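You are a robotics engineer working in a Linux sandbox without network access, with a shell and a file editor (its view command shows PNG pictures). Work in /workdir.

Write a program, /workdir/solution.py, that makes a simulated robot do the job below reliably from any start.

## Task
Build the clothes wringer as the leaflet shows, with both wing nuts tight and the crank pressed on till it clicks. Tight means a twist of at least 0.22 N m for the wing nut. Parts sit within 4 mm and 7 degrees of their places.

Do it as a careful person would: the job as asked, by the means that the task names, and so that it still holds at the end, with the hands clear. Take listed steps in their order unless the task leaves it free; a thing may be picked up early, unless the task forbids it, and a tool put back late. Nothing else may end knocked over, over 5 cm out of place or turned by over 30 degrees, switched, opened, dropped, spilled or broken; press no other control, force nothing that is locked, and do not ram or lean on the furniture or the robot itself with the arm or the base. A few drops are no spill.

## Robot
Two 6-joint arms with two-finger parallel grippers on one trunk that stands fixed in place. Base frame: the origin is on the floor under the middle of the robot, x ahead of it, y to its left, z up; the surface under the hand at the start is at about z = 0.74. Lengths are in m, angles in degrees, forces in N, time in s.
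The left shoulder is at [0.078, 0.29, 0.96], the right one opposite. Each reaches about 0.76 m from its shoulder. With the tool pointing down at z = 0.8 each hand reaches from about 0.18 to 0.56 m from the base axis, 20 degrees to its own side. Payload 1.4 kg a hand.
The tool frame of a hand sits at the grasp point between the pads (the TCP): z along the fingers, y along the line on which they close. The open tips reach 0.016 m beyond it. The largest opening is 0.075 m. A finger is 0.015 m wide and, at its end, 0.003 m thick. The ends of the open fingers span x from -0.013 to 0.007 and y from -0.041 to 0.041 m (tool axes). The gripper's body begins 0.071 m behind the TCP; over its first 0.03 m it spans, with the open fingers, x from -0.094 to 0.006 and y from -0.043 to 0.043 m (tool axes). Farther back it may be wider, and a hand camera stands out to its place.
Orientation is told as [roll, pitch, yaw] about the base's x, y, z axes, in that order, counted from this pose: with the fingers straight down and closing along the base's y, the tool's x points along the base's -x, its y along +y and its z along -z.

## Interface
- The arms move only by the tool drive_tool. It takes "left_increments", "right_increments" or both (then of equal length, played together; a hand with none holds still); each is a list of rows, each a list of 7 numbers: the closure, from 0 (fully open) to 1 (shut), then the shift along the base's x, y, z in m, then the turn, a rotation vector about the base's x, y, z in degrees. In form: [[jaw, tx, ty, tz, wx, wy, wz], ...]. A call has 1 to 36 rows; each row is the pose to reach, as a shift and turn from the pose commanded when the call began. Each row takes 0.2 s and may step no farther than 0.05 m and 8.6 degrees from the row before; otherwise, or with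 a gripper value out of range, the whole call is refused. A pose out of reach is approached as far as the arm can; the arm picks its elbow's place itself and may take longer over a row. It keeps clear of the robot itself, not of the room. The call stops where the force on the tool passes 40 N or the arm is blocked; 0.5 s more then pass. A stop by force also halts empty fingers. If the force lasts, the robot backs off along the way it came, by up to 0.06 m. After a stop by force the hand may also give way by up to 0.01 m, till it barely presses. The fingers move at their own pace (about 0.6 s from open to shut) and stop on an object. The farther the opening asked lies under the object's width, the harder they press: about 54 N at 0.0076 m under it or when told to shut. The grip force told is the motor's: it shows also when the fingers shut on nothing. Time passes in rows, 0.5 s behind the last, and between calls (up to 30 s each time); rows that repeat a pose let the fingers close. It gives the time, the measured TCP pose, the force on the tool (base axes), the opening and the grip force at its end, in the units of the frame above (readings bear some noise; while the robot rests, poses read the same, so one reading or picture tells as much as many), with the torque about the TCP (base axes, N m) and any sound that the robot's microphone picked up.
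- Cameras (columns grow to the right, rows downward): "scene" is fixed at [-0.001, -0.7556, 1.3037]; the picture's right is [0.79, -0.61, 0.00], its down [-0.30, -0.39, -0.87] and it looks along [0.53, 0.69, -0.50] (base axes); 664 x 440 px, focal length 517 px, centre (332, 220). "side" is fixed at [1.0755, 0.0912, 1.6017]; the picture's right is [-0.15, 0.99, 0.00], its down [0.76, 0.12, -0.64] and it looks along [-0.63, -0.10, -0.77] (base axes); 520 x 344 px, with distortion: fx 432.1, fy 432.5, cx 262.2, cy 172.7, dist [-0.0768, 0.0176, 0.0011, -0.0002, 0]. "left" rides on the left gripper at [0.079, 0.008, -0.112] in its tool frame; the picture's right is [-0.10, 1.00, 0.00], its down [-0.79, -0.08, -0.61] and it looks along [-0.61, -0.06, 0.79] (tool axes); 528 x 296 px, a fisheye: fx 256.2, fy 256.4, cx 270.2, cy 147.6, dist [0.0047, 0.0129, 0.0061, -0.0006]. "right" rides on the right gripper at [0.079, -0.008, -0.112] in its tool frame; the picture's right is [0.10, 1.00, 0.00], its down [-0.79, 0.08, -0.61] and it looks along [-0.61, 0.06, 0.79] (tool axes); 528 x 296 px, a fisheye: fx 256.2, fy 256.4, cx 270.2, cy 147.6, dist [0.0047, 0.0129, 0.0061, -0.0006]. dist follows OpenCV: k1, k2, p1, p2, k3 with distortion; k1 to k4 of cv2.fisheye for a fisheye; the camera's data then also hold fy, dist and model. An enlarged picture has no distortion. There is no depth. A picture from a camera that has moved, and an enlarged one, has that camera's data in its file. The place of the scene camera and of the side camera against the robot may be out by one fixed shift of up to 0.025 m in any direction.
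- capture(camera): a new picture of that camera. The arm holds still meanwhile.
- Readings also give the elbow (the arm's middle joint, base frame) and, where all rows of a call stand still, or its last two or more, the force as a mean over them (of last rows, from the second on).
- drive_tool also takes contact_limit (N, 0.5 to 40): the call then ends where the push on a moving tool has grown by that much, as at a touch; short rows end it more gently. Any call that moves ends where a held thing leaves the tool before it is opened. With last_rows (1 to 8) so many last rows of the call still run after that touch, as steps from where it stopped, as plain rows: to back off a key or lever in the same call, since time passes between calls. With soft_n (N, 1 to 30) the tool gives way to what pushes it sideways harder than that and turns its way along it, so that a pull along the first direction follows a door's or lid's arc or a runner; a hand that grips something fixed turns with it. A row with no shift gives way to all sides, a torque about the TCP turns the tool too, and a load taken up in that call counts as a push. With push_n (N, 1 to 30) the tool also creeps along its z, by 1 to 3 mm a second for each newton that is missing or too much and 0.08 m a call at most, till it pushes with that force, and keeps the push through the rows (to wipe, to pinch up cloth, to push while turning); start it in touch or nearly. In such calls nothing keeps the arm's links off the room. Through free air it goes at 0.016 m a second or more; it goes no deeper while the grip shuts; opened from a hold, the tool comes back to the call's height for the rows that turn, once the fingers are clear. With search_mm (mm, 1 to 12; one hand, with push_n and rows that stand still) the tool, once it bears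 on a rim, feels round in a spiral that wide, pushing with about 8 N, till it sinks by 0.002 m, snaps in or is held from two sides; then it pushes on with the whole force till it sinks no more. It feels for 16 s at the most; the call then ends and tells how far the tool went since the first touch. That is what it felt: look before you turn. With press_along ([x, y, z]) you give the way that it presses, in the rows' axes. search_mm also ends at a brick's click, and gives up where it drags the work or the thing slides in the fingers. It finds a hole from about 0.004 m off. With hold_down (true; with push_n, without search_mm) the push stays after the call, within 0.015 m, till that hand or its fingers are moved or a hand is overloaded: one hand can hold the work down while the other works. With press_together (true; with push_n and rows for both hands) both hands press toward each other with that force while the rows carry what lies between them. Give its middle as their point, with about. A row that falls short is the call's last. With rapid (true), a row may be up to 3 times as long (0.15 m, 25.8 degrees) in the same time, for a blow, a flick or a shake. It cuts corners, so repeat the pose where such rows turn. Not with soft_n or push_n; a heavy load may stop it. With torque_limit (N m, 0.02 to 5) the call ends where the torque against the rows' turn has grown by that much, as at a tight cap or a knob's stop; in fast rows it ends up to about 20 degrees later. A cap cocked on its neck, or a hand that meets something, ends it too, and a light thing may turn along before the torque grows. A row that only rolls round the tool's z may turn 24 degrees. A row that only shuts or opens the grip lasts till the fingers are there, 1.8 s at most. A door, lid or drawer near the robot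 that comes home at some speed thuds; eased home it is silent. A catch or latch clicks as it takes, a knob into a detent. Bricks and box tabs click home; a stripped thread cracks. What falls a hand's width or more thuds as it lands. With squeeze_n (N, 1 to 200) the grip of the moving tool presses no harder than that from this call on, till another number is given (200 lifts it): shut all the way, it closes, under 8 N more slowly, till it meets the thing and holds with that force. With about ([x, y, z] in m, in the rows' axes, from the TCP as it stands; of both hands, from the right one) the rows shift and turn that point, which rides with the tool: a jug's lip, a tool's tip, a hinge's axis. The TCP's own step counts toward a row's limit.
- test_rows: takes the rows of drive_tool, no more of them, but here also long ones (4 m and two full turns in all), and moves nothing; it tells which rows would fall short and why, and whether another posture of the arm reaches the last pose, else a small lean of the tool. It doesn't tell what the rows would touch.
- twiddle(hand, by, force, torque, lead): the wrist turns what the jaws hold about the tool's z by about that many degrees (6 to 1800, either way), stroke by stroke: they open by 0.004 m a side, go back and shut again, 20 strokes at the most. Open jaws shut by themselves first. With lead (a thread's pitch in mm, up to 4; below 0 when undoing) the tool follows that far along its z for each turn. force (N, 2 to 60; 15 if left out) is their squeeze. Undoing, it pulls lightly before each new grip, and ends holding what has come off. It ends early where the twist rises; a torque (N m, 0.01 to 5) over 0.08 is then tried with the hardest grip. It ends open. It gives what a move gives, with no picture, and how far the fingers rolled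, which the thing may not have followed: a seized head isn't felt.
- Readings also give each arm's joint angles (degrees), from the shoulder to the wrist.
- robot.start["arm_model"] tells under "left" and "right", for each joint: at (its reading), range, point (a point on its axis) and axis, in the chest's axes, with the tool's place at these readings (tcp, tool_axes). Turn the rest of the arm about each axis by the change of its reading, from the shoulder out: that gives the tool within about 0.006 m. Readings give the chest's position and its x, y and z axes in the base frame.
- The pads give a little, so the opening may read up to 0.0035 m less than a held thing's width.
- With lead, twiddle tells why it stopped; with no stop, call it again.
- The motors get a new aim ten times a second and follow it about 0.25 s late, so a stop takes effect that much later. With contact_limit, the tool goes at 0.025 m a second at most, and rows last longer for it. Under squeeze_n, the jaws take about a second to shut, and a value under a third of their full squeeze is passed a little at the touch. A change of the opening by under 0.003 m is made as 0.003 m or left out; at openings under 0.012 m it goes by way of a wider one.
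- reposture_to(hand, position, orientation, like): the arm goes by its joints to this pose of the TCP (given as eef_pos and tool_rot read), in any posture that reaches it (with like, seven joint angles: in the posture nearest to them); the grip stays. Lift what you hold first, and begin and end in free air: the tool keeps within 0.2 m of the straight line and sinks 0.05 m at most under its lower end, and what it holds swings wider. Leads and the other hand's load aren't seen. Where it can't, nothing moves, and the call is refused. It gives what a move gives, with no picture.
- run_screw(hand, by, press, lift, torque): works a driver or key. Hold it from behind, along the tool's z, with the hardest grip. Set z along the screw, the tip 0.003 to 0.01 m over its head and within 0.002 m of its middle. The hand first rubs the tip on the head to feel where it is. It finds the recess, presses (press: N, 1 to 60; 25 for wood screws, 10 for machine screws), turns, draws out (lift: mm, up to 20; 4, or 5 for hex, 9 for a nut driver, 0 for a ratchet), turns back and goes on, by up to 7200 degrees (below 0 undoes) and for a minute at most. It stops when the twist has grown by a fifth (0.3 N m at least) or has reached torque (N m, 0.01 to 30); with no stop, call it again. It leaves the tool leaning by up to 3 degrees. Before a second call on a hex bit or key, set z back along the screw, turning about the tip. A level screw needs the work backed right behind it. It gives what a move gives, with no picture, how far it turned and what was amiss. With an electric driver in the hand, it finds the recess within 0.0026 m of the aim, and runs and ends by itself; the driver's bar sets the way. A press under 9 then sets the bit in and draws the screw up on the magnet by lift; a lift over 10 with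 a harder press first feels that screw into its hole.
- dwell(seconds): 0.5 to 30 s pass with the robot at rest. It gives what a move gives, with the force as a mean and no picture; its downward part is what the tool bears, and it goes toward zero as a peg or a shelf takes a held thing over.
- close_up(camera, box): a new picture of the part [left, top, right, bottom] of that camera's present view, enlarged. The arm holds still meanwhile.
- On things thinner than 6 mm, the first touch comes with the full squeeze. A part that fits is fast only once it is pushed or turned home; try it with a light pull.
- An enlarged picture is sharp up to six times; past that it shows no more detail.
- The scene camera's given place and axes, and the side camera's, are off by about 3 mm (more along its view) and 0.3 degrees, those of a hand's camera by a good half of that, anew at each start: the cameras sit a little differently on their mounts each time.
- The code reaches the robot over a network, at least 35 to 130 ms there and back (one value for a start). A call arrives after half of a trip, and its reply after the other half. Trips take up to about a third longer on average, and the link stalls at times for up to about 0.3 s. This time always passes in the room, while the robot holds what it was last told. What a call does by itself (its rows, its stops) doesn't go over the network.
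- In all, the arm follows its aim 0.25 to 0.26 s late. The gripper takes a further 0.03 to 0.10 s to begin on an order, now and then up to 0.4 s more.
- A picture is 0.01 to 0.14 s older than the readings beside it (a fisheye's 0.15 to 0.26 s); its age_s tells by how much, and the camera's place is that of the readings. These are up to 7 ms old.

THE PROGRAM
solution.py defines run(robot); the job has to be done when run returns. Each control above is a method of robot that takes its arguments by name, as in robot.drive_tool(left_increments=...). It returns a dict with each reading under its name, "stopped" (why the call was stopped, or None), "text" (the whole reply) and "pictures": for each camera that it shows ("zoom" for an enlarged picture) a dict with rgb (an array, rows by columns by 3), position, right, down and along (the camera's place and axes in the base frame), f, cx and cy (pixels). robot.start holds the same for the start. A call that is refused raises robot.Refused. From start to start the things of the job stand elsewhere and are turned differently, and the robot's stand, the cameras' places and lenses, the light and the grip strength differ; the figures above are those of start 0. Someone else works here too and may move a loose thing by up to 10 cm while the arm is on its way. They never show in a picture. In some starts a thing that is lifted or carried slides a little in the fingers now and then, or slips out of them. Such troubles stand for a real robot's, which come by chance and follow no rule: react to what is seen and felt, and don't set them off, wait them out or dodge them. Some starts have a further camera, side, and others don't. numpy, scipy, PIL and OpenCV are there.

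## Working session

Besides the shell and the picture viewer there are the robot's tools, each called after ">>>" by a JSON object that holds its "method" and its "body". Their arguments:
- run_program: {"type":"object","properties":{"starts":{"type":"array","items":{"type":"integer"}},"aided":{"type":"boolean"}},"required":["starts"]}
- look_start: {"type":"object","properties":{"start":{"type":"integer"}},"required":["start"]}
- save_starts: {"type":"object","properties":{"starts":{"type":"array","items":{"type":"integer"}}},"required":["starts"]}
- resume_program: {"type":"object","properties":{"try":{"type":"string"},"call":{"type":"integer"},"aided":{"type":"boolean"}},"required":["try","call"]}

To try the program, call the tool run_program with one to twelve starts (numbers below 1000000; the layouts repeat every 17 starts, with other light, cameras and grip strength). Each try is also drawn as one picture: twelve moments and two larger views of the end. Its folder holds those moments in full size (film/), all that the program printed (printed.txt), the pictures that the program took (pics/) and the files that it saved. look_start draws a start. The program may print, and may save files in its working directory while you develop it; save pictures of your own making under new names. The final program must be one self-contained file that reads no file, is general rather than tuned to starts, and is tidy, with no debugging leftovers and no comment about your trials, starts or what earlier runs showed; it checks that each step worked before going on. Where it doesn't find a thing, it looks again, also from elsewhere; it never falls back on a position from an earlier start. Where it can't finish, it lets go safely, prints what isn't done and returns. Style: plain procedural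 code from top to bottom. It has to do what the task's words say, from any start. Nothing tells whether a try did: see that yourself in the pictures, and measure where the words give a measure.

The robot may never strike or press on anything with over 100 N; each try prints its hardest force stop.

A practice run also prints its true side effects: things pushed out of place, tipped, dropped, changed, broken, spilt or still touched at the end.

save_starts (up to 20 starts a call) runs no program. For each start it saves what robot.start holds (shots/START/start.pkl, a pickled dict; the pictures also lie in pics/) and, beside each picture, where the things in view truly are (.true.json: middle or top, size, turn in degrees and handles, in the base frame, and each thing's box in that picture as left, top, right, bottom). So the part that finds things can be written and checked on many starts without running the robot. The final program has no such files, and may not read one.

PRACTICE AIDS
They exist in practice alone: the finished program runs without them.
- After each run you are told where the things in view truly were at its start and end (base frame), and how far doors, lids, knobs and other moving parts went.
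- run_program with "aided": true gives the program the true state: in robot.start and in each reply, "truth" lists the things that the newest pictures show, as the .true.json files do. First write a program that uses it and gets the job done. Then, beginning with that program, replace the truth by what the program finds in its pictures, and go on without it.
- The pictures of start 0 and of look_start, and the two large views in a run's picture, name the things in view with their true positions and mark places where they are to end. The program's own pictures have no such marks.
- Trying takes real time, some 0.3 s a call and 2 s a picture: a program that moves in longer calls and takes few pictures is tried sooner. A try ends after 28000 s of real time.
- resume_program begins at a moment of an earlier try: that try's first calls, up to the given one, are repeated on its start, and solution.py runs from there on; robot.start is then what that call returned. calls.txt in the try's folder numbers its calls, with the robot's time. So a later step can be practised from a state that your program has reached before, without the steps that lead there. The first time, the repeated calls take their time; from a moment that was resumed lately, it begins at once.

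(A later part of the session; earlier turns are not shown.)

```bash
cd /workdir; cat src/30* src/40*
```

```text
# ---------------------------------------------------------------- fitting models to pictures

def make_view(picture):
    axes = np.column_stack([picture['right'], picture['down'], picture['along']])
    tones = cv2.GaussianBlur(np.log(picture['rgb'].astype(np.float32) + 25), (0, 0), 0.7)
    return SimpleNamespace(rgb=picture['rgb'], tones=tones, f=picture['f'], cx=picture['cx'], cy=picture['cy'],
                           pose=pose(picture['position'], Rotation.from_matrix(axes).as_matrix()),
                           screens=[], responses={})


def project(view, points):
    local = apply(inverse(view.pose), points)
    return local[..., :2] / np.maximum(local[..., 2:], 0.01) * view.f + (view.cx - 0.5, view.cy - 0.5)


def in_picture(view, pixels, border=4):
    return ((pixels > border) & (pixels < np.array(view.rgb.shape[1::-1]) - 1 - border)).all(-1)


def visible_edges(view, model, place, screens=(), most=500, anywhere=False):
    """Indices of the model's edge samples that the view shows; with anywhere, if nothing else were in the way."""
    eye = apply(inverse(place), view.pose[:3, 3])
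    rays = unit(eye - model.points)
    first, second = (rays * model.first).sum(1), (rays * model.second).sum(1)
    shown = np.where(model.sharp, np.maximum(first, second) > 0, first * second < 0)
    shown &= np.abs((rays * model.tangents).sum(1)) < 0.97
    index = np.flatnonzero(shown)
    if not anywhere:
        index = index[in_picture(view, project(view, apply(place, model.points[index])))]
    index = index[::len(index) // (2 * most) + 1]
    index = index[~hidden(model, eye, model.points[index])]
    if not anywhere:
        index = index[~screened(list(screens) + view.screens, view.pose[:3, 3], apply(place, model.points[index]))]
    return index


def edge_pixels(view, points, tangents):
    """Where edge samples lie in the picture, and the edges' normals there."""
    pixels = project(view, points)
    ways = unit(project(view, points + 0.1 * MM * tangents) - pixels)
    return pixels, ways[..., ::-1] * (1, -1)


def edge_slopes(view, points, normals, pivot):
    """How many pixels edge samples move along their normals for a shift of the pivot and a turn about it."""
    local = apply(inverse(view.pose), points)
    pull = np.column_stack([normals, -(normals * local[:, :2]).sum(1) / local[:, 2]])
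    pull = pull * view.f / local[:, 2:] @ view.pose[:3, :3].T
    return np.hstack([pull, np.cross(points - pivot, pull)])


def edge_candidates(view, pixels, normals, reach):
    """The edges that cross each sample's normal: their offsets in pixels and their strengths from 0 to 1."""
    across = np.arange(-reach - 2, reach + 3)[None, :, None, None] * normals[:, None, None]
    along = np.arange(-4, 5, 2)[None, None, :, None] * (normals[:, ::-1] * (1, -1))[:, None, None]
    grid = (pixels[:, None, None] + across + along).astype(np.float32).reshape(len(pixels), -1, 2)
    strips = cv2.remap(view.tones, grid, None, cv2.INTER_LINEAR, borderMode=cv2.BORDER_REPLICATE)
    strips = strips.reshape(len(pixels), -1, 5, 3)
    steps = strips[:, 2:] - strips[:, :-2]
    mean = steps.mean(2)
    slope = np.sqrt((mean ** 2).mean(2))
    scatter = np.sqrt(((steps - mean[:, :, None]) ** 2).mean((2, 3)))
    before, here, after = slope[:, :-2], slope[:, 1:-1], slope[:, 2:]
    offsets = np.arange(-reach, reach + 1) + ((after - before) / (4 * here - 2 * before - 2 * after + 1e-9)).clip(-1, 1)
    strengths = here ** 2 / (here ** 2 + 0.035 ** 2 + 2 * scatter[:, 1:-1] ** 2)
    return offsets, strengths * ((here >= before) & (here > after))


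def refine(views, bodies, pivot, slack, reaches=(12, 5, 3), screens=()):
    """Moves rigidly joined bodies, a list of (model, pose), until their edges meet the pictures' edges.

    The slack is the 6 x 6 spread of the shift of the pivot and of the turn about it (radians) that is
    believed possible. Returns the motion, the share of the edges that were met and the information gained.
    """
    belief = np.linalg.inv(slack)
    total, information, met, seen = np.zeros(6), belief, 0.0, 0.0
    motion = np.eye(4)
    for reach in reaches:
        slopes, offsets, strengths, weights = [], [], [], []
        placed = [(model, motion @ place) for model, place in bodies]
        for view in views:
            for number, (model, place) in enumerate(placed):
                index = visible_edges(view, model, place, list(screens) + placed[:number] + placed[number + 1:])
                if len(index) < 3:
                    continue
                points = apply(place, model.points[index])
                pixels, normals = edge_pixels(view, points, model.tangents[index] @ place[:3, :3].T)
                slopes.append(edge_slopes(view, points, normals, pivot + total[:3]))
                found = edge_candidates(view, pixels, normals, reach)
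                offsets.append(found[0])
                strengths.append(found[1])
                weights.append((model.lengths[index] * view.f / apply(inverse(view.pose), points)[:, 2] / 8).clip(0, 1))
        if not slopes:
            return SimpleNamespace(motion=motion, score=0.0, count=0.0, information=0 * belief)
        slopes, offsets, strengths, weights = map(np.concatenate, (slopes, offsets, strengths, weights))
        step = np.zeros(6)
        for width in np.geomspace(max(reach / 2, 1.2), max(reach / 6, 1.0), 7):
            misses = offsets - (slopes @ step)[:, None]
            likely = strengths * np.exp(-0.5 * (misses / width) ** 2)
            trust = weights * likely.sum(1) / (likely.sum(1) + 0.25) / (2 * width) ** 2
            miss = (likely * misses).sum(1) / (likely.sum(1) + 1e-9)
            information = slopes.T * trust @ slopes + belief
            step += np.linalg.solve(information, slopes.T @ (trust * miss) - belief @ (total + step))
        misses = offsets - (slopes @ step)[:, None]
        met, seen = weights @ (strengths * np.exp(-0.5 * (misses / 1.5) ** 2)).max(1), weights.sum()
        motion = moved(pose(pivot + total[:3]), step[:3], np.degrees(step[3:])) @ pose(-pivot - total[:3]) @ motion
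        total += step
    return SimpleNamespace(motion=motion, score=met / seen, count=seen, information=information - belief)


def spread_of(shift, degrees, axes=np.eye(3)):
    """A 6 x 6 spread from the uncertainties along and about three axes."""
    result = np.zeros((6, 6))
    result[:3, :3] = axes * (np.ones(3) * shift) ** 2 @ axes.T
    result[3:, 3:] = axes * np.radians(np.ones(3) * degrees) ** 2 @ axes.T
    return result


def responses(view, shrink):
    """Maps of how clear an edge is near each pixel, for eight directions, on a smaller picture."""
    if shrink not in view.responses:
        small = cv2.resize(view.tones, None, fx=1 / shrink, fy=1 / shrink, interpolation=cv2.INTER_AREA)
        dx, dy = cv2.Sobel(small, cv2.CV_32F, 1, 0) / 4, cv2.Sobel(small, cv2.CV_32F, 0, 1) / 4
        xx, xy, yy = (dx * dx).mean(2), (dx * dy).mean(2), (dy * dy).mean(2)
        power = xx + yy
        clear = power / (power + 0.06 ** 2 + 0.7 * cv2.GaussianBlur(power, (0, 0), 2.5))
        maps = []
        for angle in np.arange(8) * np.pi / 8:
            c, s = np.cos(angle), np.sin(angle)
            agree = (c * c * xx + 2 * c * s * xy + s * s * yy) / (power + 1e-9)
            layer = cv2.dilate((clear * agree ** 4).astype(np.float32), np.ones((2, 2)))
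            maps.append(cv2.GaussianBlur(layer, (0, 0), 0.8))
        view.responses[shrink] = np.array(maps)
    return view.responses[shrink]


def slide_scores(view, points, tangents, reach, shrink):
    """How well edge samples fit for each shift across the picture of up to reach small pixels."""
    pixels, normals = edge_pixels(view, points, tangents)
    maps = responses(view, shrink)
    ways = np.round(np.arctan2(normals[:, 1], normals[:, 0]) * 8 / np.pi).astype(int) % 8
    cells = np.round((pixels + 0.5) / shrink).astype(int)
    steps = np.arange(-reach, reach + 1)
    rows = (cells[:, 1, None] + steps).clip(0, maps.shape[1] - 1)
    columns = (cells[:, 0, None] + steps).clip(0, maps.shape[2] - 1)
    return maps[ways[:, None, None], rows[:, :, None], columns[:, None, :]].mean(0)


def best_shifts(scores, count):
    """The highest separate peaks of a map of slide_scores, as (score, shift in small pixels)."""
    rows, columns = np.nonzero(scores >= cv2.dilate(scores, np.ones((5, 5))))
    order = np.argsort(-scores[rows, columns])[:count]
    return [(scores[rows[k], columns[k]], np.array([columns[k], rows[k]]) - len(scores) // 2) for k in order]


def sideways(view, point, pixels):
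    """The shift, square to the view, that moves a point by so many pixels."""
    return view.pose[:3, :2] @ pixels * apply(inverse(view.pose), point)[2] / view.f


def either_way(span, step):
    count = round(min(span / step, 4))
    return np.linspace(-span, span, 2 * count + 1) if count else [0]


def register(view, body, pivot, slack, screens=(), tries=3):
    """Like refine for one body in one view, where it may lie as far off as the slack allows.

    It tries out shifts across the picture together with the two other motions that warp the body's image most.
    """
    model, place = body
    index = visible_edges(view, model, place, screens)
    if len(index) < 10:
        return SimpleNamespace(motion=np.eye(4), score=0.0, count=0.0, information=0 * slack)
    index = index[::len(index) // 250 + 1]
    points, tangents = apply(place, model.points[index]), model.tangents[index] @ place[:3, :3].T
    across, sight = view.pose[:3, :2], unit(pivot - view.pose[:3, 3])
    depth = max(0.05, apply(inverse(view.pose), pivot)[2])
    reach = min(120, 2 * np.sqrt(np.trace(across.T @ slack[:3, :3] @ across)) * view.f / depth)
    shrink = int(np.clip(reach / 20, 2, 4))
    others = np.column_stack([np.r_[sight, 0, 0, 0], np.eye(6)[:, 3:]])
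    others = others @ np.linalg.cholesky(others.T @ slack @ others)
    normals = edge_pixels(view, points, tangents)[1]
    warps = edge_slopes(view, points, normals, pivot) @ others
    _, sizes, modes = np.linalg.svd(warps - normals @ np.linalg.lstsq(normals, warps, rcond=0.05)[0], full_matrices=False)
    steps = 1.5 * shrink * np.sqrt(len(points)) / sizes
    guesses = []
    for first in either_way(1.8, steps[0]):
        for second in either_way(1.5, steps[1]):
            twist = others @ (first * modes[0] + second * modes[1])
            start = moved(pose(pivot), twist[:3], np.degrees(twist[3:])) @ pose(-pivot)
            scores = slide_scores(view, apply(start, points), tangents @ start[:3, :3].T, int(reach / shrink) + 1, shrink)
            guesses += [(score, shifted(start, sideways(view, pivot, shift * shrink))) for score, shift in best_shifts(scores, tries)]
    fits = []
    for _, guess in sorted(guesses, key=lambda entry: -entry[0])[:tries]:
        fit = refine([view], [(model, guess @ place)], apply(guess, pivot), slack, (5 * shrink, 3 * shrink, 4, 3), screens)
        fit.motion = fit.motion @ guess
        fits.append(fit)
    return max(fits, key=lambda fit: fit.score)


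# ---------------------------------------------------------------- the arms and what is known of the cell

cell = SimpleNamespace()

OPENING = 0.075
TOOL_DOWN = np.diag([-1.0, 1.0, -1.0])
LINKS = ((0, 0, 0), (0.02, 0, 0), (0, 0, 0.264), (0, 0, 0.2524), (0, 0, 0.0738), (0, 0, 0.1665))
AXES = (Z, Y, Y, Y, -X, Z)
TCP_ASIDE = 0.044
JOINT_LOW = np.array([-120, -85, 4, -74, -82, -118])
JOINT_HIGH = np.array([120, 115, 158, 101, 82, 118])
LAG = np.array([0.28, 0.75, 0.45, 0.25, 0.48, 0.38])
PLAY = 0.15
STIFFNESS = np.radians([70, 65, 45, 20, 10, 12])
MIDDLING = np.array([0, 25, 80, 45, 0, 0])


def link_poses(arm, joints):
    """The poses of the arm's foot and its six links, for one posture or many; the last is the tool's."""
    poses = [pose(arm.foot + 0 * joints[..., :3])]
    for link, axis, angle in zip(LINKS, AXES, joints.T):
        poses.append(poses[-1] @ pose(link, rot(axis, angle)))
    return poses[:-1] + [poses[-1] @ pose(TCP_ASIDE * X)]


def tool_at(arm, joints):
    return link_poses(arm, joints)[-1]


def joints_for(arm, tools):
    """The joint angles for one or many tool poses; out of reach, the elbow's angle is negative."""
    x, z = tools[..., :3, 0], tools[..., :3, 2]
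    centre = tools[..., :3, 3] - TCP_ASIDE * x - LINKS[5][2] * z - arm.foot
    heading = np.arctan2(centre[..., 1], centre[..., 0])
    out = np.stack([np.cos(heading), np.sin(heading), 0 * heading], -1)
    swing = np.arcsin((z * np.cross(Z, out)).sum(-1).clip(-1, 1))
    pitch = np.arctan2((z * out).sum(-1), z[..., 2]) % (2 * np.pi)
    reach = (centre * out).sum(-1) - LINKS[1][0] - LINKS[4][2] * np.sin(pitch)
    height = centre[..., 2] - LINKS[4][2] * np.cos(pitch)
    upper, fore = LINKS[2][2], LINKS[3][2]
    bend = (reach ** 2 + height ** 2 - upper ** 2 - fore ** 2) / (2 * upper * fore)
    elbow = np.where(bend < 1, np.arccos(bend.clip(-1, 1)), 1 - bend)
    shoulder = np.arctan2(reach, height) - np.arctan2(fore * np.sin(elbow), upper + fore * np.cos(elbow))
    unrolled = np.cos(pitch)[..., None] * out - np.sin(pitch)[..., None] * Z
    roll = np.arctan2((x * np.cross(z, unrolled)).sum(-1), (x * unrolled).sum(-1))
    return np.degrees(np.stack([heading, shoulder, elbow, pitch - shoulder - elbow, swing, roll], -1))


def leeway(joints):
    """Degrees to the nearest joint limit; near a stretched elbow they count less."""
    room = np.minimum(joints - JOINT_LOW, JOINT_HIGH - joints)
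    return np.minimum(room.min(-1), (joints[..., 2] - 14) / 2)


def tool_pose(position, tilt=0, yaw=0, roll=0):
    """A tool pose that points down, rolled about itself, tilted away from the robot and then turned."""
    return pose(position, rot(Z, yaw) @ rot(Y, -tilt) @ rot(Z, roll) @ TOOL_DOWN)


def take_readings(reply):
    cell.sounds += reply['text'].partition('heard:')[2].partition('\n')[0]
    for arm in cell.arms:
        angles = Rotation.from_euler('xyz', reply[arm.name + '_tool_rot'], degrees=True)
        arm.reading = pose(reply[arm.name + '_eef_pos'], angles.as_matrix() @ TOOL_DOWN)
        arm.joints = joints_for(arm, arm.reading)
        arm.width = reply[arm.name + '_gripper_width']
        arm.force = np.array(reply[arm.name + '_wrist_force'])
        arm.torque = np.array(reply[arm.name + '_torque'])


def other_arm(arm):
    return cell.arms[arm is cell.arms[0]]


# The motors' readings miss the true poses. A Kalman filter learns a small twist of every link of both arms
# from the pictures. It also holds the errors of the frame's pose and of the subject, the part in work.

ARM_ERRORS = 59
FRAME_ERRORS = slice(2 * ARM_ERRORS, 2 * ARM_ERRORS + 6)
SUBJECT_ERRORS = slice(2 * ARM_ERRORS + 6, 2 * ARM_ERRORS + 12)
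LOCAL_DOUBT = np.r_[[1.2 * MM] * 3, [np.radians(0.25)] * 3]


def arm_doubts():
    """The sizes expected of the links' twists, of the joints' sag and play and of what these leave unexplained."""
    twists = [np.r_[[2 * MM] * 3, np.radians((0.5 if link < 4 else 1.5) + 1.5 * np.abs(axis))]
              for link, axis in enumerate((0 * Z, *AXES))]
    return np.r_[np.concatenate(twists), np.radians([0.2, 0.2, 0.5, 0.5, 0.5] + [PLAY] * 6), LOCAL_DOUBT]


def carried(place, point):
    """Turns a twist in the axes of a pose into the shift of a point and the turn, in base axes."""
    axes = place[..., :3, :3]
    return np.block([[axes, np.cross(axes, (point - place[..., :3, 3])[..., None], axis=-2)], [0 * axes, axes]])


def error_effects(arm, joints, point):
    """How each of the arm's errors shifts a point that rides with the tool, and turns the tool."""
    links = link_poses(arm, joints)
    effects = [carried(link, point) for link in links]
    origins = np.array([link[..., :3, 3] for link in links])
    hinges = np.stack([effect[..., 3:] @ axis for effect, axis in zip(effects[1:], AXES)], -1)
    masses = ((1.4, origins[2:4].mean(0)), (1.0, origins[3:5].mean(0)), (1.2, origins[5:].mean(0)))
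    for joint in range(1, 6):
        load = sum(mass * np.cross(centre - origins[joint + 1], -9.8 * Z) for mass, centre in masses[min(joint - 1, 2):])
        effects.append(hinges[..., [joint]] * (load * hinges[..., 3:, joint]).sum(-1)[..., None, None])
    return np.concatenate(effects + [hinges * arm.play, carried(pose(origins[6]), point)], -1)


def true_pose(arm, reading=None):
    reading = arm.reading if reading is None else reading
    error = error_effects(arm, joints_for(arm, reading), reading[..., :3, 3]) @ cell.errors[arm.errors]
    return moved(reading, error[..., :3], np.degrees(error[..., 3:]))


def reading_for(arm, true):
    reading = true
    for _ in range(4):
        reading = moved(reading, *difference(true, true_pose(arm, reading)))
    return reading


def postures_for(arm, trues):
    """The joint angles for many true poses, roughly: the arm's errors are taken for mere offsets of its joints."""
    return joints_for(arm, trues) + MIDDLING - joints_for(arm, true_pose(arm, tool_at(arm, MIDDLING)))


def age_errors():
    """The unexplained part of an arm's error fades as the arm leaves the posture where it was seen."""
    for arm in cell.arms:
        kept = np.exp(-np.linalg.norm(arm.joints - arm.seen_joints) / 100 - 0.02)
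        local = np.arange(arm.errors.stop - 6, arm.errors.stop)
        cell.errors[local] *= kept
        cell.doubt[local] *= kept
        cell.doubt[:, local] *= kept
        cell.doubt[local, local] += (1 - kept ** 2) * LOCAL_DOUBT ** 2
        arm.seen_joints = arm.joints


def set_doubt(errors, spread):
    cell.doubt[errors] = cell.doubt[:, errors] = 0
    cell.doubt[errors, errors] = spread


def make_thing(kind, place, holder=None):
    """A part's pose is kept relative to its holder: an arm, the frame, or none for a loose part.

    Home is where it last lay, borne the weight (N) with which it hangs on a hand.
    """
    return SimpleNamespace(kind=kind, model=FRAME if kind == 'frame' else MODELS[kind], pose=place, holder=holder,
                           home=place, borne=0.0, spins=np.zeros(len(COILS)))


def place_of(thing):
    if thing.holder is None:
        return thing.pose
    return (cell.frame.pose if thing.holder is cell.frame else true_pose(thing.holder)) @ thing.pose


def hand_over(thing, holder):
    """Keeps the thing where it is, but relative to another holder."""
    place = place_of(thing)
    thing.pose, thing.holder = np.eye(4), holder
    thing.pose = inverse(place_of(thing)) @ place


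def held_by(holder):
    return [thing for thing in cell.things if thing.holder is holder]


def bodies_of(things):
    return [(thing.model, place_of(thing)) for thing in things]


def gripper(width):
    return [(FINGERS[side], pose(side * width / 2 * Y)) for side in (1, -1)] + [(HAND, np.eye(4)), (CAMERA, np.eye(4))]


def arm_bodies(arm, tool=None, width=None):
    """The gripper, the wrist and the forearm, as they are or as they would be at a true pose."""
    links = link_poses(arm, arm.joints if tool is None else postures_for(arm, tool))
    tool, width = (true_pose(arm), arm.width) if tool is None else (tool, width)
    return [(model, tool @ offset) for model, offset in gripper(width)] + [(WRIST, links[4]), (FOREARM, links[3])]


def set_up(robot):
    cell.robot, cell.mishaps = robot, (RuntimeError, ValueError, IndexError, robot.Refused)
    cell.arms = [SimpleNamespace(name=name, side=side, foot=np.array([0.06, 0.3 * side, 0]) + robot.start['chest position'],
                                 errors=slice(number * ARM_ERRORS, (number + 1) * ARM_ERRORS), sag=np.zeros(6),
                                 play=np.zeros(6), thrusts=[], tried=[])
                 for number, (name, side) in enumerate((('left', 1), ('right', -1)))]
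    cell.sounds = ''
    take_readings(robot.start)
    for arm in cell.arms:
        arm.lens = robot.start['pictures'][arm.name]
        arm.mount = inverse(arm.reading) @ make_view(arm.lens).pose
        arm.command = arm.sent = arm.reading
        arm.opening, arm.seen_joints = min(arm.width, OPENING), arm.joints
    cell.doubt = np.diag(np.r_[arm_doubts(), arm_doubts(), np.zeros(12)] ** 2)
    cell.errors = np.zeros(len(cell.doubt))
    cell.frame, cell.subject, cell.things, cell.fixtures = None, None, [], [(STAND, np.eye(4))]
    cell.table = 0.74
```

```bash
cd /workdir; cat src/50* src/60*
```

```text
# ---------------------------------------------------------------- moving

def follow_play(arm, commands):
    """Keeps track of the side of its play on which each joint will lie after these commands."""
    motor = arm.joints
    for joints in joints_for(arm, np.array(commands)) - arm.sag:
        step = motor.clip(joints - LAG - 0.1, joints + LAG + 0.1) - motor
        motor, arm.play = motor + step, (arm.play + step / PLAY).clip(-1, 1)


def yielding(arm, joints, points, force):
    """By how many degrees the soft joints give way, in each of many postures, when a point of the hand pushes with a force."""
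    links = link_poses(arm, joints)
    links[6] = links[6] @ pose(-TCP_ASIDE * X)
    torques = [(link[:, :3, :3] @ axis * np.cross(points - link[:, :3, 3], force)).sum(1) for link, axis in zip(links[1:], AXES)]
    return np.transpose(torques) / STIFFNESS


def braced(arm, commands):
    """The commands, changed by as much as the joints give way under the load that the hand bears or is to exert."""
    tools = np.array(commands)
    joints = joints_for(arm, tools)
    loads = [(apply(thing.pose, thing.model.centre), thing.borne * Z) for thing in held_by(arm)] + arm.thrusts
    joints = joints + sum(yielding(arm, joints, apply(tools, point[None])[:, 0], force) for point, force in loads)
    return list(tool_at(arm, joints.clip(JOINT_LOW - 1, JOINT_HIGH + 1)))


def drive(arm, commands, pace=0.04, **options):
    """Leads the arm through commanded poses, at most pace (m) a row. Returns why it was stopped, if it was."""
    follow_play(arm, commands)
    path, corners = [], braced(arm, commands)
    for start, end in zip([arm.sent] + corners, corners):
        length, angle = gap(start, end)
        count = int(max(length / pace, angle / min(7.5, 400 * pace))) + 1
        path += [blend(start, end, step / count) for step in range(1, count + 1)]
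    while path:
        count = next((n for n, place in enumerate(path) if n == 36 or gap(place, arm.sent)[1] > 95), len(path))
        closure = float(np.clip(1 - arm.opening / OPENING, 0, 1))
        rows = [[closure, *np.concatenate(difference(place, arm.sent)).tolist()] for place in path[:count]]
        reply = cell.robot.drive_tool(**{arm.name + '_increments': rows}, **options)
        take_readings(reply)
        if reply['stopped']:
            for either in cell.arms:
                either.command, either.sent, either.thrusts = either.reading, either.reading, []
            return reply['stopped']
        if 'out of reach' in reply['text']:
            arm.command = tool_at(arm, arm.joints + arm.sag)
            arm.sent = braced(arm, [arm.command])[0]
            return 'a pose was out of reach'
        arm.sent, path = path[count - 1], path[count:]
    arm.command = commands[-1]
    return None


def drive_freely(arm, commands, pace=0.04):
    stopped = drive(arm, commands, pace)
    if stopped:
        raise RuntimeError(f'the {arm.name} arm was stopped: {stopped}')


def set_jaws(arm, opening, **options):
    arm.opening = min(opening, OPENING)
    drive(arm, [arm.command], **options)


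def joint_line(start, end, step=5):
    return np.linspace(start, end, int(np.abs(end - start).max() / step) + 2)[1:]


def leading(arm, postures):
    """Commands that lead each joint by its sag and by the lag that its friction gives, and the joints' last ways."""
    ways = np.zeros(6)
    last, commands = arm.joints, []
    lead = joints_for(arm, arm.command) - arm.joints
    for joints in postures:
        moving = np.abs(joints - last) > 0.15
        ways, last = np.where(moving, np.sign(joints - last), ways), np.where(moving, joints, last)
        commands.append(tool_at(arm, joints + np.where(ways == 0, lead, arm.sag + ways * LAG)))
    return commands, ways


def learn_sag(arm, missed):
    """Takes over most of what the joints missed, but little of a miss so wide that something must have been in the way."""
    arm.sag = arm.sag + 0.7 * missed / max(1, gap(tool_at(arm, arm.joints + missed), arm.reading)[0] / 0.008, np.abs(missed).max() / 5)


def limit_sag(arm):
    """A large sag only holds for the posture in which it was learnt."""
    arm.sag = arm.sag / max(1, np.abs(arm.sag).max())


def follow(arm, postures, pace=0.04):
    """Moves through joint postures in free air."""
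    commands, ways = leading(arm, postures)
    drive_freely(arm, commands + commands[-1:], pace)
    if gap(arm.reading, tool_at(arm, postures[-1]))[0] > 0.02:
        relax(arm)
        raise RuntimeError(f'the {arm.name} arm fell short of its goal')
    learn_sag(arm, np.abs(ways) * (postures[-1] - arm.joints))


def glide(arm, *targets, pace=0.02):
    """Moves the tool along straight lines through true poses."""
    start, postures = arm.reading, []
    for target in targets:
        end = reading_for(arm, target)
        length, angle = gap(start, end)
        count = int(max(length / pace, angle / 6)) + 1
        postures += [joints_for(arm, blend(start, end, step / count)) for step in range(1, count + 1)]
        start = end
    follow(arm, postures, 1.5 * pace)


def work(arm, targets, pace=0.04, **options):
    """Moves the tool through true poses while it is in touch with something. Returns why it was stopped, if it was."""
    return drive(arm, leading(arm, [joints_for(arm, reading_for(arm, target)) for target in targets])[0], pace, **options)


def relax(arm):
    """Takes the push off the tool where it stands."""
    arm.thrusts = []
    limit_sag(arm)
    drive(arm, [tool_at(arm, arm.joints + arm.sag)] * 2, 0.01)


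def settle(arm, target, way=-Z, run_up=0.014):
    """Brings the tool to a true pose with a slow run-up along the way.

    The joints stick, slip and have play. They only come to rest alike if they always arrive from the same side.
    """
    wanted = reading_for(arm, target)
    run = joints_for(arm, wanted) - joints_for(arm, shifted(wanted, -run_up * way))
    ways = np.where(np.abs(run) > 0.1, np.sign(run), (1, 1, 1, 1, -1, -1))
    play, arm.play = arm.play, ways
    joints = joints_for(arm, reading_for(arm, target))
    arm.play = play
    run = ways * np.maximum(np.abs(run), 2 * PLAY + 0.25)
    aim = joints + arm.sag + ways * LAG
    start = aim - run - 2 * ways * LAG
    drive_freely(arm, [tool_at(arm, posture) for posture in (start, start, *(aim - share * run for share in (0.7, 0.45, 0.25, 0.1, 0, 0)))])
    learn_sag(arm, joints - arm.joints)


def surroundings(arm, but=()):
    """The bodies that the arm must keep clear of."""
    things = [thing for thing in cell.things if thing.holder is not arm and not any(thing is other for other in but)]
    return bodies_of(things) + cell.fixtures + arm_bodies(other_arm(arm))


def height_of(movers, places):
    """The height of the movers' lowest corner at each place."""
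    corners = np.vstack([apply(offset, model.corners) for model, offset in movers])
    return (places[:, 2, :3] @ corners.T).min(1) + places[:, 2, 3]


def room_along(arm, postures, width=None):
    """The clearance of the arm, with what it holds, at each of the postures."""
    links = link_poses(arm, np.array(postures))
    tools = true_pose(arm, links[6])
    movers = gripper(arm.width if width is None else width) + [(thing.model, thing.pose) for thing in held_by(arm)]
    obstacles = surroundings(arm)
    cap = 0.025
    return np.minimum.reduce([clearance(movers, tools, obstacles, cap), height_of(movers, tools) - cell.table - 8 * MM,
                              clearance([(WRIST, np.eye(4))], links[4], obstacles, cap),
                              clearance([(FOREARM, np.eye(4))], links[3], arm_bodies(other_arm(arm)), cap)])


def wind_out(arm, reading):
    """Postures that lead from a pose toward the open space before the robot, each step to where there is most room."""
    steps, run = 0.016 * unit(np.delete(block(*[(-1, 0, 1)] * 3), 13, axis=0)), []
    way = unit((0.27, reading[1, 3] / 2 + 0.1 * arm.side, 1.1) - reading[:3, 3])
    for _ in range(20):
        postures = joints_for(arm, shifted(reading, steps))
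        merits = 10 * np.log(room_along(arm, postures).clip(0, 0.02) + 2 * MM) + leeway(postures).clip(None, 3) + 250 * steps @ way
        reading = shifted(reading, steps[merits.argmax()])
        run.append(postures[merits.argmax()])
    return np.array(run)


def ways_off(arm, reading, winding):
    """Runs of postures that lead from a pose into more open space: straight, upward after a step aside, or winding."""
    back = -reading[:3, 2]
    homeward = unit((arm.foot - reading[:3, 3]) * (1, 1, 0))
    shifts = (0.04 * Z, 0.05 * back, 0.1 * Z, 0.07 * (Z + homeward), 0.11 * back, 0.18 * Z, 0.05 * Z - 0.12 * X,
              0.1 * Z - 0.18 * X, 0.15 * Z + 0.1 * homeward, 0.25 * Z + 0.1 * homeward, 0.12 * Z + 0.2 * homeward)
    paths = [np.outer((0.25, 0.5, 0.75, 1), shift) for shift in shifts]
    paths += [step + np.outer((0, 0.05, 0.1, 0.15), Z) for step in (0.03 * X, -0.03 * X, 0.04 * back)]
    runs = [joints_for(arm, shifted(reading, path)) for path in paths]
    if winding:
        wound = wind_out(arm, reading)
        runs += [wound[:count] for count in (4, 8, 14, 20)]
    return [[]] + [list(run) for run in runs if leeway(run).min() > -3]


def route(arm, goal, worst=150):
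    """The joint postures of a short and roomy way to a true pose, or None if all ways are worse than allowed."""
    start, end = arm.joints, joints_for(arm, reading_for(arm, goal))
    if leeway(end) < -4:
        return None
    ends = tool_at(arm, np.array([start, end]))
    tight = room_along(arm, [start, end])
    marks = np.array([(0, 0, 0), (0.05, 0, -0.06), (-0.05, 0.04, -0.06)])

    def lines(corners):
        return np.vstack([joint_line(a, b, 2.0) for a, b in zip(corners, corners[1:])])

    def length(corners):
        return np.abs(np.diff(corners, axis=0)[:, :4]).max(1).sum()

    def narrowness(corners, every=1):
        """A cost for passing near things, other than by leaving or entering the two ends."""
        if len(corners) == 1:
            return 0.0
        postures = lines(corners)[::-every]
        away = np.linalg.norm(apply(tool_at(arm, postures), marks)[:, None] - apply(ends, marks), axis=3).max(2)
        room = room_along(arm, postures)
        least = room[room < (np.minimum(tight, 0.012) - 2.5 * MM + np.maximum(0.12 * away, 0.3 * away - 0.006)).min(1)].min(initial=0.02)
        return 1 / max(least + 2 * MM, 1e-9) - 1 / 0.022

    outs = [(run, narrowness(run)) for run in ([start] + run for run in ways_off(arm, ends[0], worst > 200))]
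    ins = [(run, narrowness(run)) for run in (run[::-1] + [end] for run in ways_off(arm, ends[1], worst > 200))]
    plans = []
    for out, leaving in outs:
        for into, entering in ins:
            middle = (out[-1] + into[0]) / 2
            raised = np.r_[middle[0], -15, 80, 85, middle[4:]]
            for via in ([], [(middle + raised) / 2], [raised]):
                plans.append((length(out + via + into) + leaving + entering + 10 * len(via), out, via, into))
    best, limit = None, length([start, end]) + worst
    for cost, out, via, into in sorted(plans, key=lambda plan: plan[0]):
        crossing = [out[-1], *via, into[0]]
        if cost < limit and cost + narrowness(crossing, 6) < limit and cost + narrowness(crossing) < limit:
            best, limit = out + via + into, cost + narrowness(crossing)
    return None if best is None else lines(best)


def travel(arm, goal, postures=None):
    """Moves along a route, the slower the less room it has."""
    for worst in (90, 1500):
        postures = route(arm, goal, worst) if postures is None else postures
    if postures is None:
        raise RuntimeError(f'no clear way for the {arm.name} arm')
    limit_sag(arm)
    postures = np.vstack([arm.joints, postures])
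    points = tool_at(arm, postures)
    steps = np.array([max(length / 0.035, angle / 6.5) for length, angle in map(gap, points, points[1:])])
    room = minimum_filter1d(room_along(arm, postures), 4)[1:]
    times = np.r_[0, np.cumsum(steps / np.interp(room, (0.003, 0.012, 0.024), (0.16, 0.33, 1)))]
    moments = np.linspace(0, times[-1], int(times[-1]) + 2)[1:]
    follow(arm, np.column_stack([np.interp(moments, times, column) for column in postures.T]), 0.048)


def rest_pose(arm):
    return tool_pose((0.27, 0.42 * arm.side, 1.05), 20, 25 * arm.side)


def park(arm):
    """Brings the arm to its rest, and before it the other one if that is in the way."""
    if gap(true_pose(arm), rest_pose(arm))[0] > 0.04:
        postures = route(arm, rest_pose(arm), 120)
        postures = route(arm, rest_pose(arm), 300) if postures is None else postures
        if postures is None and gap(true_pose(other_arm(arm)), rest_pose(other_arm(arm)))[0] > 0.04:
            travel(other_arm(arm), rest_pose(other_arm(arm)))
        travel(arm, rest_pose(arm), postures)


# ---------------------------------------------------------------- looking with the hands' cameras

GOOD_FIT = 0.42


def in_lens(arm, point):
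    """Where the hand's fisheye shows a point, and whether that is within its picture."""
    local = apply(inverse(true_pose(arm) @ arm.mount), point)
    pixel = (arm.lens['cx'], arm.lens['cy']) + arm.lens['f'] * np.arctan2(np.hypot(*local[:2]), local[2]) * unit(local[:2])
    return pixel, ((pixel > 0) & (pixel < arm.lens['rgb'].shape[1::-1])).all()


def snap(arm, point, radius):
    """An enlarged picture of what lies within the radius of a point."""
    distance = np.linalg.norm(point - apply(true_pose(arm), arm.mount[:3, 3]))
    half = np.clip(arm.lens['f'] * np.arctan2(radius, distance), 25, 145)
    middle = in_lens(arm, point)[0].clip(half, np.array(arm.lens['rgb'].shape[1::-1]) - half)
    box = [int(edge) for edge in (*(middle - half), *(middle + half))]
    view = make_view(cell.robot.close_up(camera=arm.name, box=box)['pictures']['zoom'])
    view.arm, view.reading, view.width, view.other_arm = arm, arm.reading, arm.width, arm_bodies(other_arm(arm))
    age_errors()
    update_view(view)
    return view


def update_view(view):
    tool = true_pose(view.arm, view.reading)
    view.pose = tool @ view.arm.mount
    view.screens = [(model, tool @ offset) for model, offset in gripper(view.width)[:3]] + view.other_arm


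def find_fingers(arm):
    """Corrects the camera's place on the hand from where it shows the fingers."""
    view = snap(arm, apply(true_pose(arm), -0.015 * Z), 0.06)
    view.pose, view.screens = arm.mount, [(HAND, np.eye(4))]
    fit = refine([view], gripper(arm.width)[:2], arm.mount[:3, 3], spread_of(2 * MM, 0.15), (14, 8, 4, 3))
    if fit.score > 0.3:
        arm.mount = inverse(fit.motion) @ arm.mount


def effects_on(thing, pivot):
    """How the filter's errors shift a thing's point and turn the thing."""
    effects = np.zeros((6, len(cell.errors)))
    if cell.frame in (thing, thing.holder):
        effects[:, FRAME_ERRORS] = carried(cell.frame.pose, pivot)
    elif thing.holder is not None:
        effects[:, thing.holder.errors] = error_effects(thing.holder, thing.holder.joints, pivot)
    if thing is cell.subject:
        effects[:, SUBJECT_ERRORS] = carried(place_of(thing) @ pose(thing.model.centre), pivot)
    return effects


def doubt_against_frame(thing, pivot):
    effects = effects_on(thing, pivot) - effects_on(cell.frame, pivot)
    return effects @ cell.doubt @ effects.T


def take_up(thing, shift, degrees):
    """Makes the thing the subject, its pose in doubt by so much along and about the base's axes."""
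    cell.subject = thing
    set_doubt(SUBJECT_ERRORS, spread_of(shift, degrees, place_of(thing)[:3, :3].T))


def upset(thing):
    """What the filter's doubt grows by if the frame or the subject has slid on the table or between the pads, or been shifted."""
    extra, errors = np.zeros_like(cell.doubt), FRAME_ERRORS if thing is cell.frame else SUBJECT_ERRORS
    if thing.holder in cell.arms:
        extra[errors, errors] = spread_of((6 * MM, 0.5 * MM, 6 * MM), (1, 10, 1), thing.pose[:3, :3].T)
    elif thing.holder is None and thing.model.size > 0.1:
        extra[errors, errors] = spread_of((8 * MM, 8 * MM, 0.1 * MM), (0.02, 0.02, 2), thing.pose[:3, :3].T)
    else:
        extra[errors, errors] = spread_of(6 * MM, min(10, 0.3 / thing.model.size))
    return extra


def fit_in(view, thing, doubt):
    """Fits a thing to the view near its expected pose. The evidence weighs the edges met against the surprise."""
    place = place_of(thing)
    screens = bodies_of(other for other in cell.things if other is not thing)
    shown = visible_edges(view, thing.model, place, screens)
    pivot = apply(place, thing.model.points[shown].mean(0) if len(shown) else thing.model.centre)
    effects = effects_on(thing, pivot)
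    effects[:, view.arm.errors] -= error_effects(view.arm, joints_for(view.arm, view.reading), pivot)
    expected = effects @ doubt @ effects.T
    fit = register(view, (thing.model, place), pivot, 2 * expected + spread_of(0.7 * MM, 0.3), screens)
    shift, spin = difference(fit.motion @ pose(pivot), pose(pivot))
    depth = np.linalg.norm(pivot - view.pose[:3, 3])
    flaws = spread_of(depth * np.array([0.001, 0.001, 0.003]), 0.1 + 0.01 / thing.model.size, view.pose[:3, :3])
    fit.twist, fit.effects, fit.doubt = np.r_[shift, np.radians(spin)], effects, doubt
    fit.weight = np.linalg.solve(np.eye(6) + fit.information @ (flaws + expected), fit.information)
    fit.evidence = fit.count * (fit.score - GOOD_FIT + 0.05 * (thing.kind == 'spring')) - fit.twist @ fit.weight @ fit.twist / 3
    return fit


def learn(view, fit):
    """Updates the filter, and the poses that it looks after, with a fit."""
    linked = fit.doubt @ fit.effects.T
    cell.errors += linked @ fit.weight @ fit.twist
    cell.doubt = fit.doubt - linked @ fit.weight @ linked.T
    cell.doubt = (cell.doubt + cell.doubt.T) / 2
    for body, errors, centre in ((cell.frame, FRAME_ERRORS, 0), (cell.subject, SUBJECT_ERRORS, 1)):
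        if body is not None:
            pivot, twist = pose(centre * body.model.centre), cell.errors[errors]
            body.pose = body.pose @ pivot @ pose(twist[:3], rot(np.degrees(twist[3:]))) @ inverse(pivot)
        cell.errors[errors] = 0
    cell.table = cell.frame.pose[2, 3]
    update_view(view)


def observe(view, thing, least=3):
    """Measures the frame or the subject in the view. Tells whether there was enough evidence of it."""
    fit = fit_in(view, thing, cell.doubt)
    if fit.count > 25 and (fit.score < 0.62 or fit.twist @ fit.weight @ fit.twist > 20):
        bolder = fit_in(view, thing, cell.doubt + upset(thing))
        bolder.evidence -= 6 + 0.06 * bolder.count
        fit = max(fit, bolder, key=lambda fit: fit.evidence)
    if fit.evidence > least:
        learn(view, fit)
    return fit.evidence > least


def directions(leans, bearings):
    """Unit vectors that lean from the vertical by so many degrees, toward each of the bearings."""
    return [rot(Z, bearing) @ rot(Y, lean) @ Z for lean in leans for bearing in bearings]


def facing(side):
    """A rotation whose z axis points against the side."""
    return Rotation.align_vectors([-side], [Z])[0].as_matrix()


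def look_from(arm, point, distance, sides, costs=None, avoid=()):
    """Moves the camera to see a point from one of the sides, the cheaper or else the earlier the better.

    Tells whether it could.
    """
    tools, merits = [], []
    for side, cost in zip(sides, np.linspace(0, 15, len(sides)) if costs is None else costs):
        for raised in (15, 5):
            tools += list(pose(point + distance * side, rot(side, np.arange(0, 360, 20)) @ facing(side) @ rot(X, -raised)))
            merits += [raised / 3 - cost] * 18
    tools = np.array(tools) @ inverse(arm.mount)
    joints = postures_for(arm, tools)
    merits += leeway(joints).clip(None, 12) - np.abs(joints - arm.joints).max(1) / 20 - np.abs(joints[:, 5]) / 15
    movers = gripper(arm.width) + [(thing.model, thing.pose) for thing in held_by(arm)]
    usable = np.flatnonzero((leeway(joints) > 2) & (height_of(movers, tools) > cell.table + 0.03))
    usable = usable[clearance(movers, tools[usable], surroundings(arm) + list(avoid), 0.025) > 0.02]
    for index in usable[np.argsort(-merits[usable])][:30]:
        apart = clearance(arm_bodies(arm, tools[index], arm.width), np.eye(4)[None], avoid, 0.025)[0]
        postures = route(arm, tools[index]) if min(apart, room_along(arm, joints[[index]])[0]) > 0.018 else None
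        if postures is not None:
            travel(arm, tools[index], postures)
            return True
    return False


def blur_from(eye, point, thing, screens):
    """The 6 x 6 spread that a close picture of a point, taken from the eye, would leave in a thing's pose."""
    view = SimpleNamespace(pose=pose(eye, facing(unit(eye - point))), f=264 / 0.06 * np.linalg.norm(eye - point), cx=264, cy=264,
                           rgb=np.empty((528, 528, 0)), screens=screens)
    place, information = place_of(thing), inverse(spread_of(0.02, 10))
    index = visible_edges(view, thing.model, place, bodies_of(other for other in cell.things if other is not thing), most=150)
    if len(index):
        points = apply(place, thing.model.points[index])
        slopes = edge_slopes(view, points, edge_pixels(view, points, thing.model.tangents[index] @ place[:3, :3].T)[1], point)
        information += slopes.T @ slopes / 20
    return inverse(information)
```

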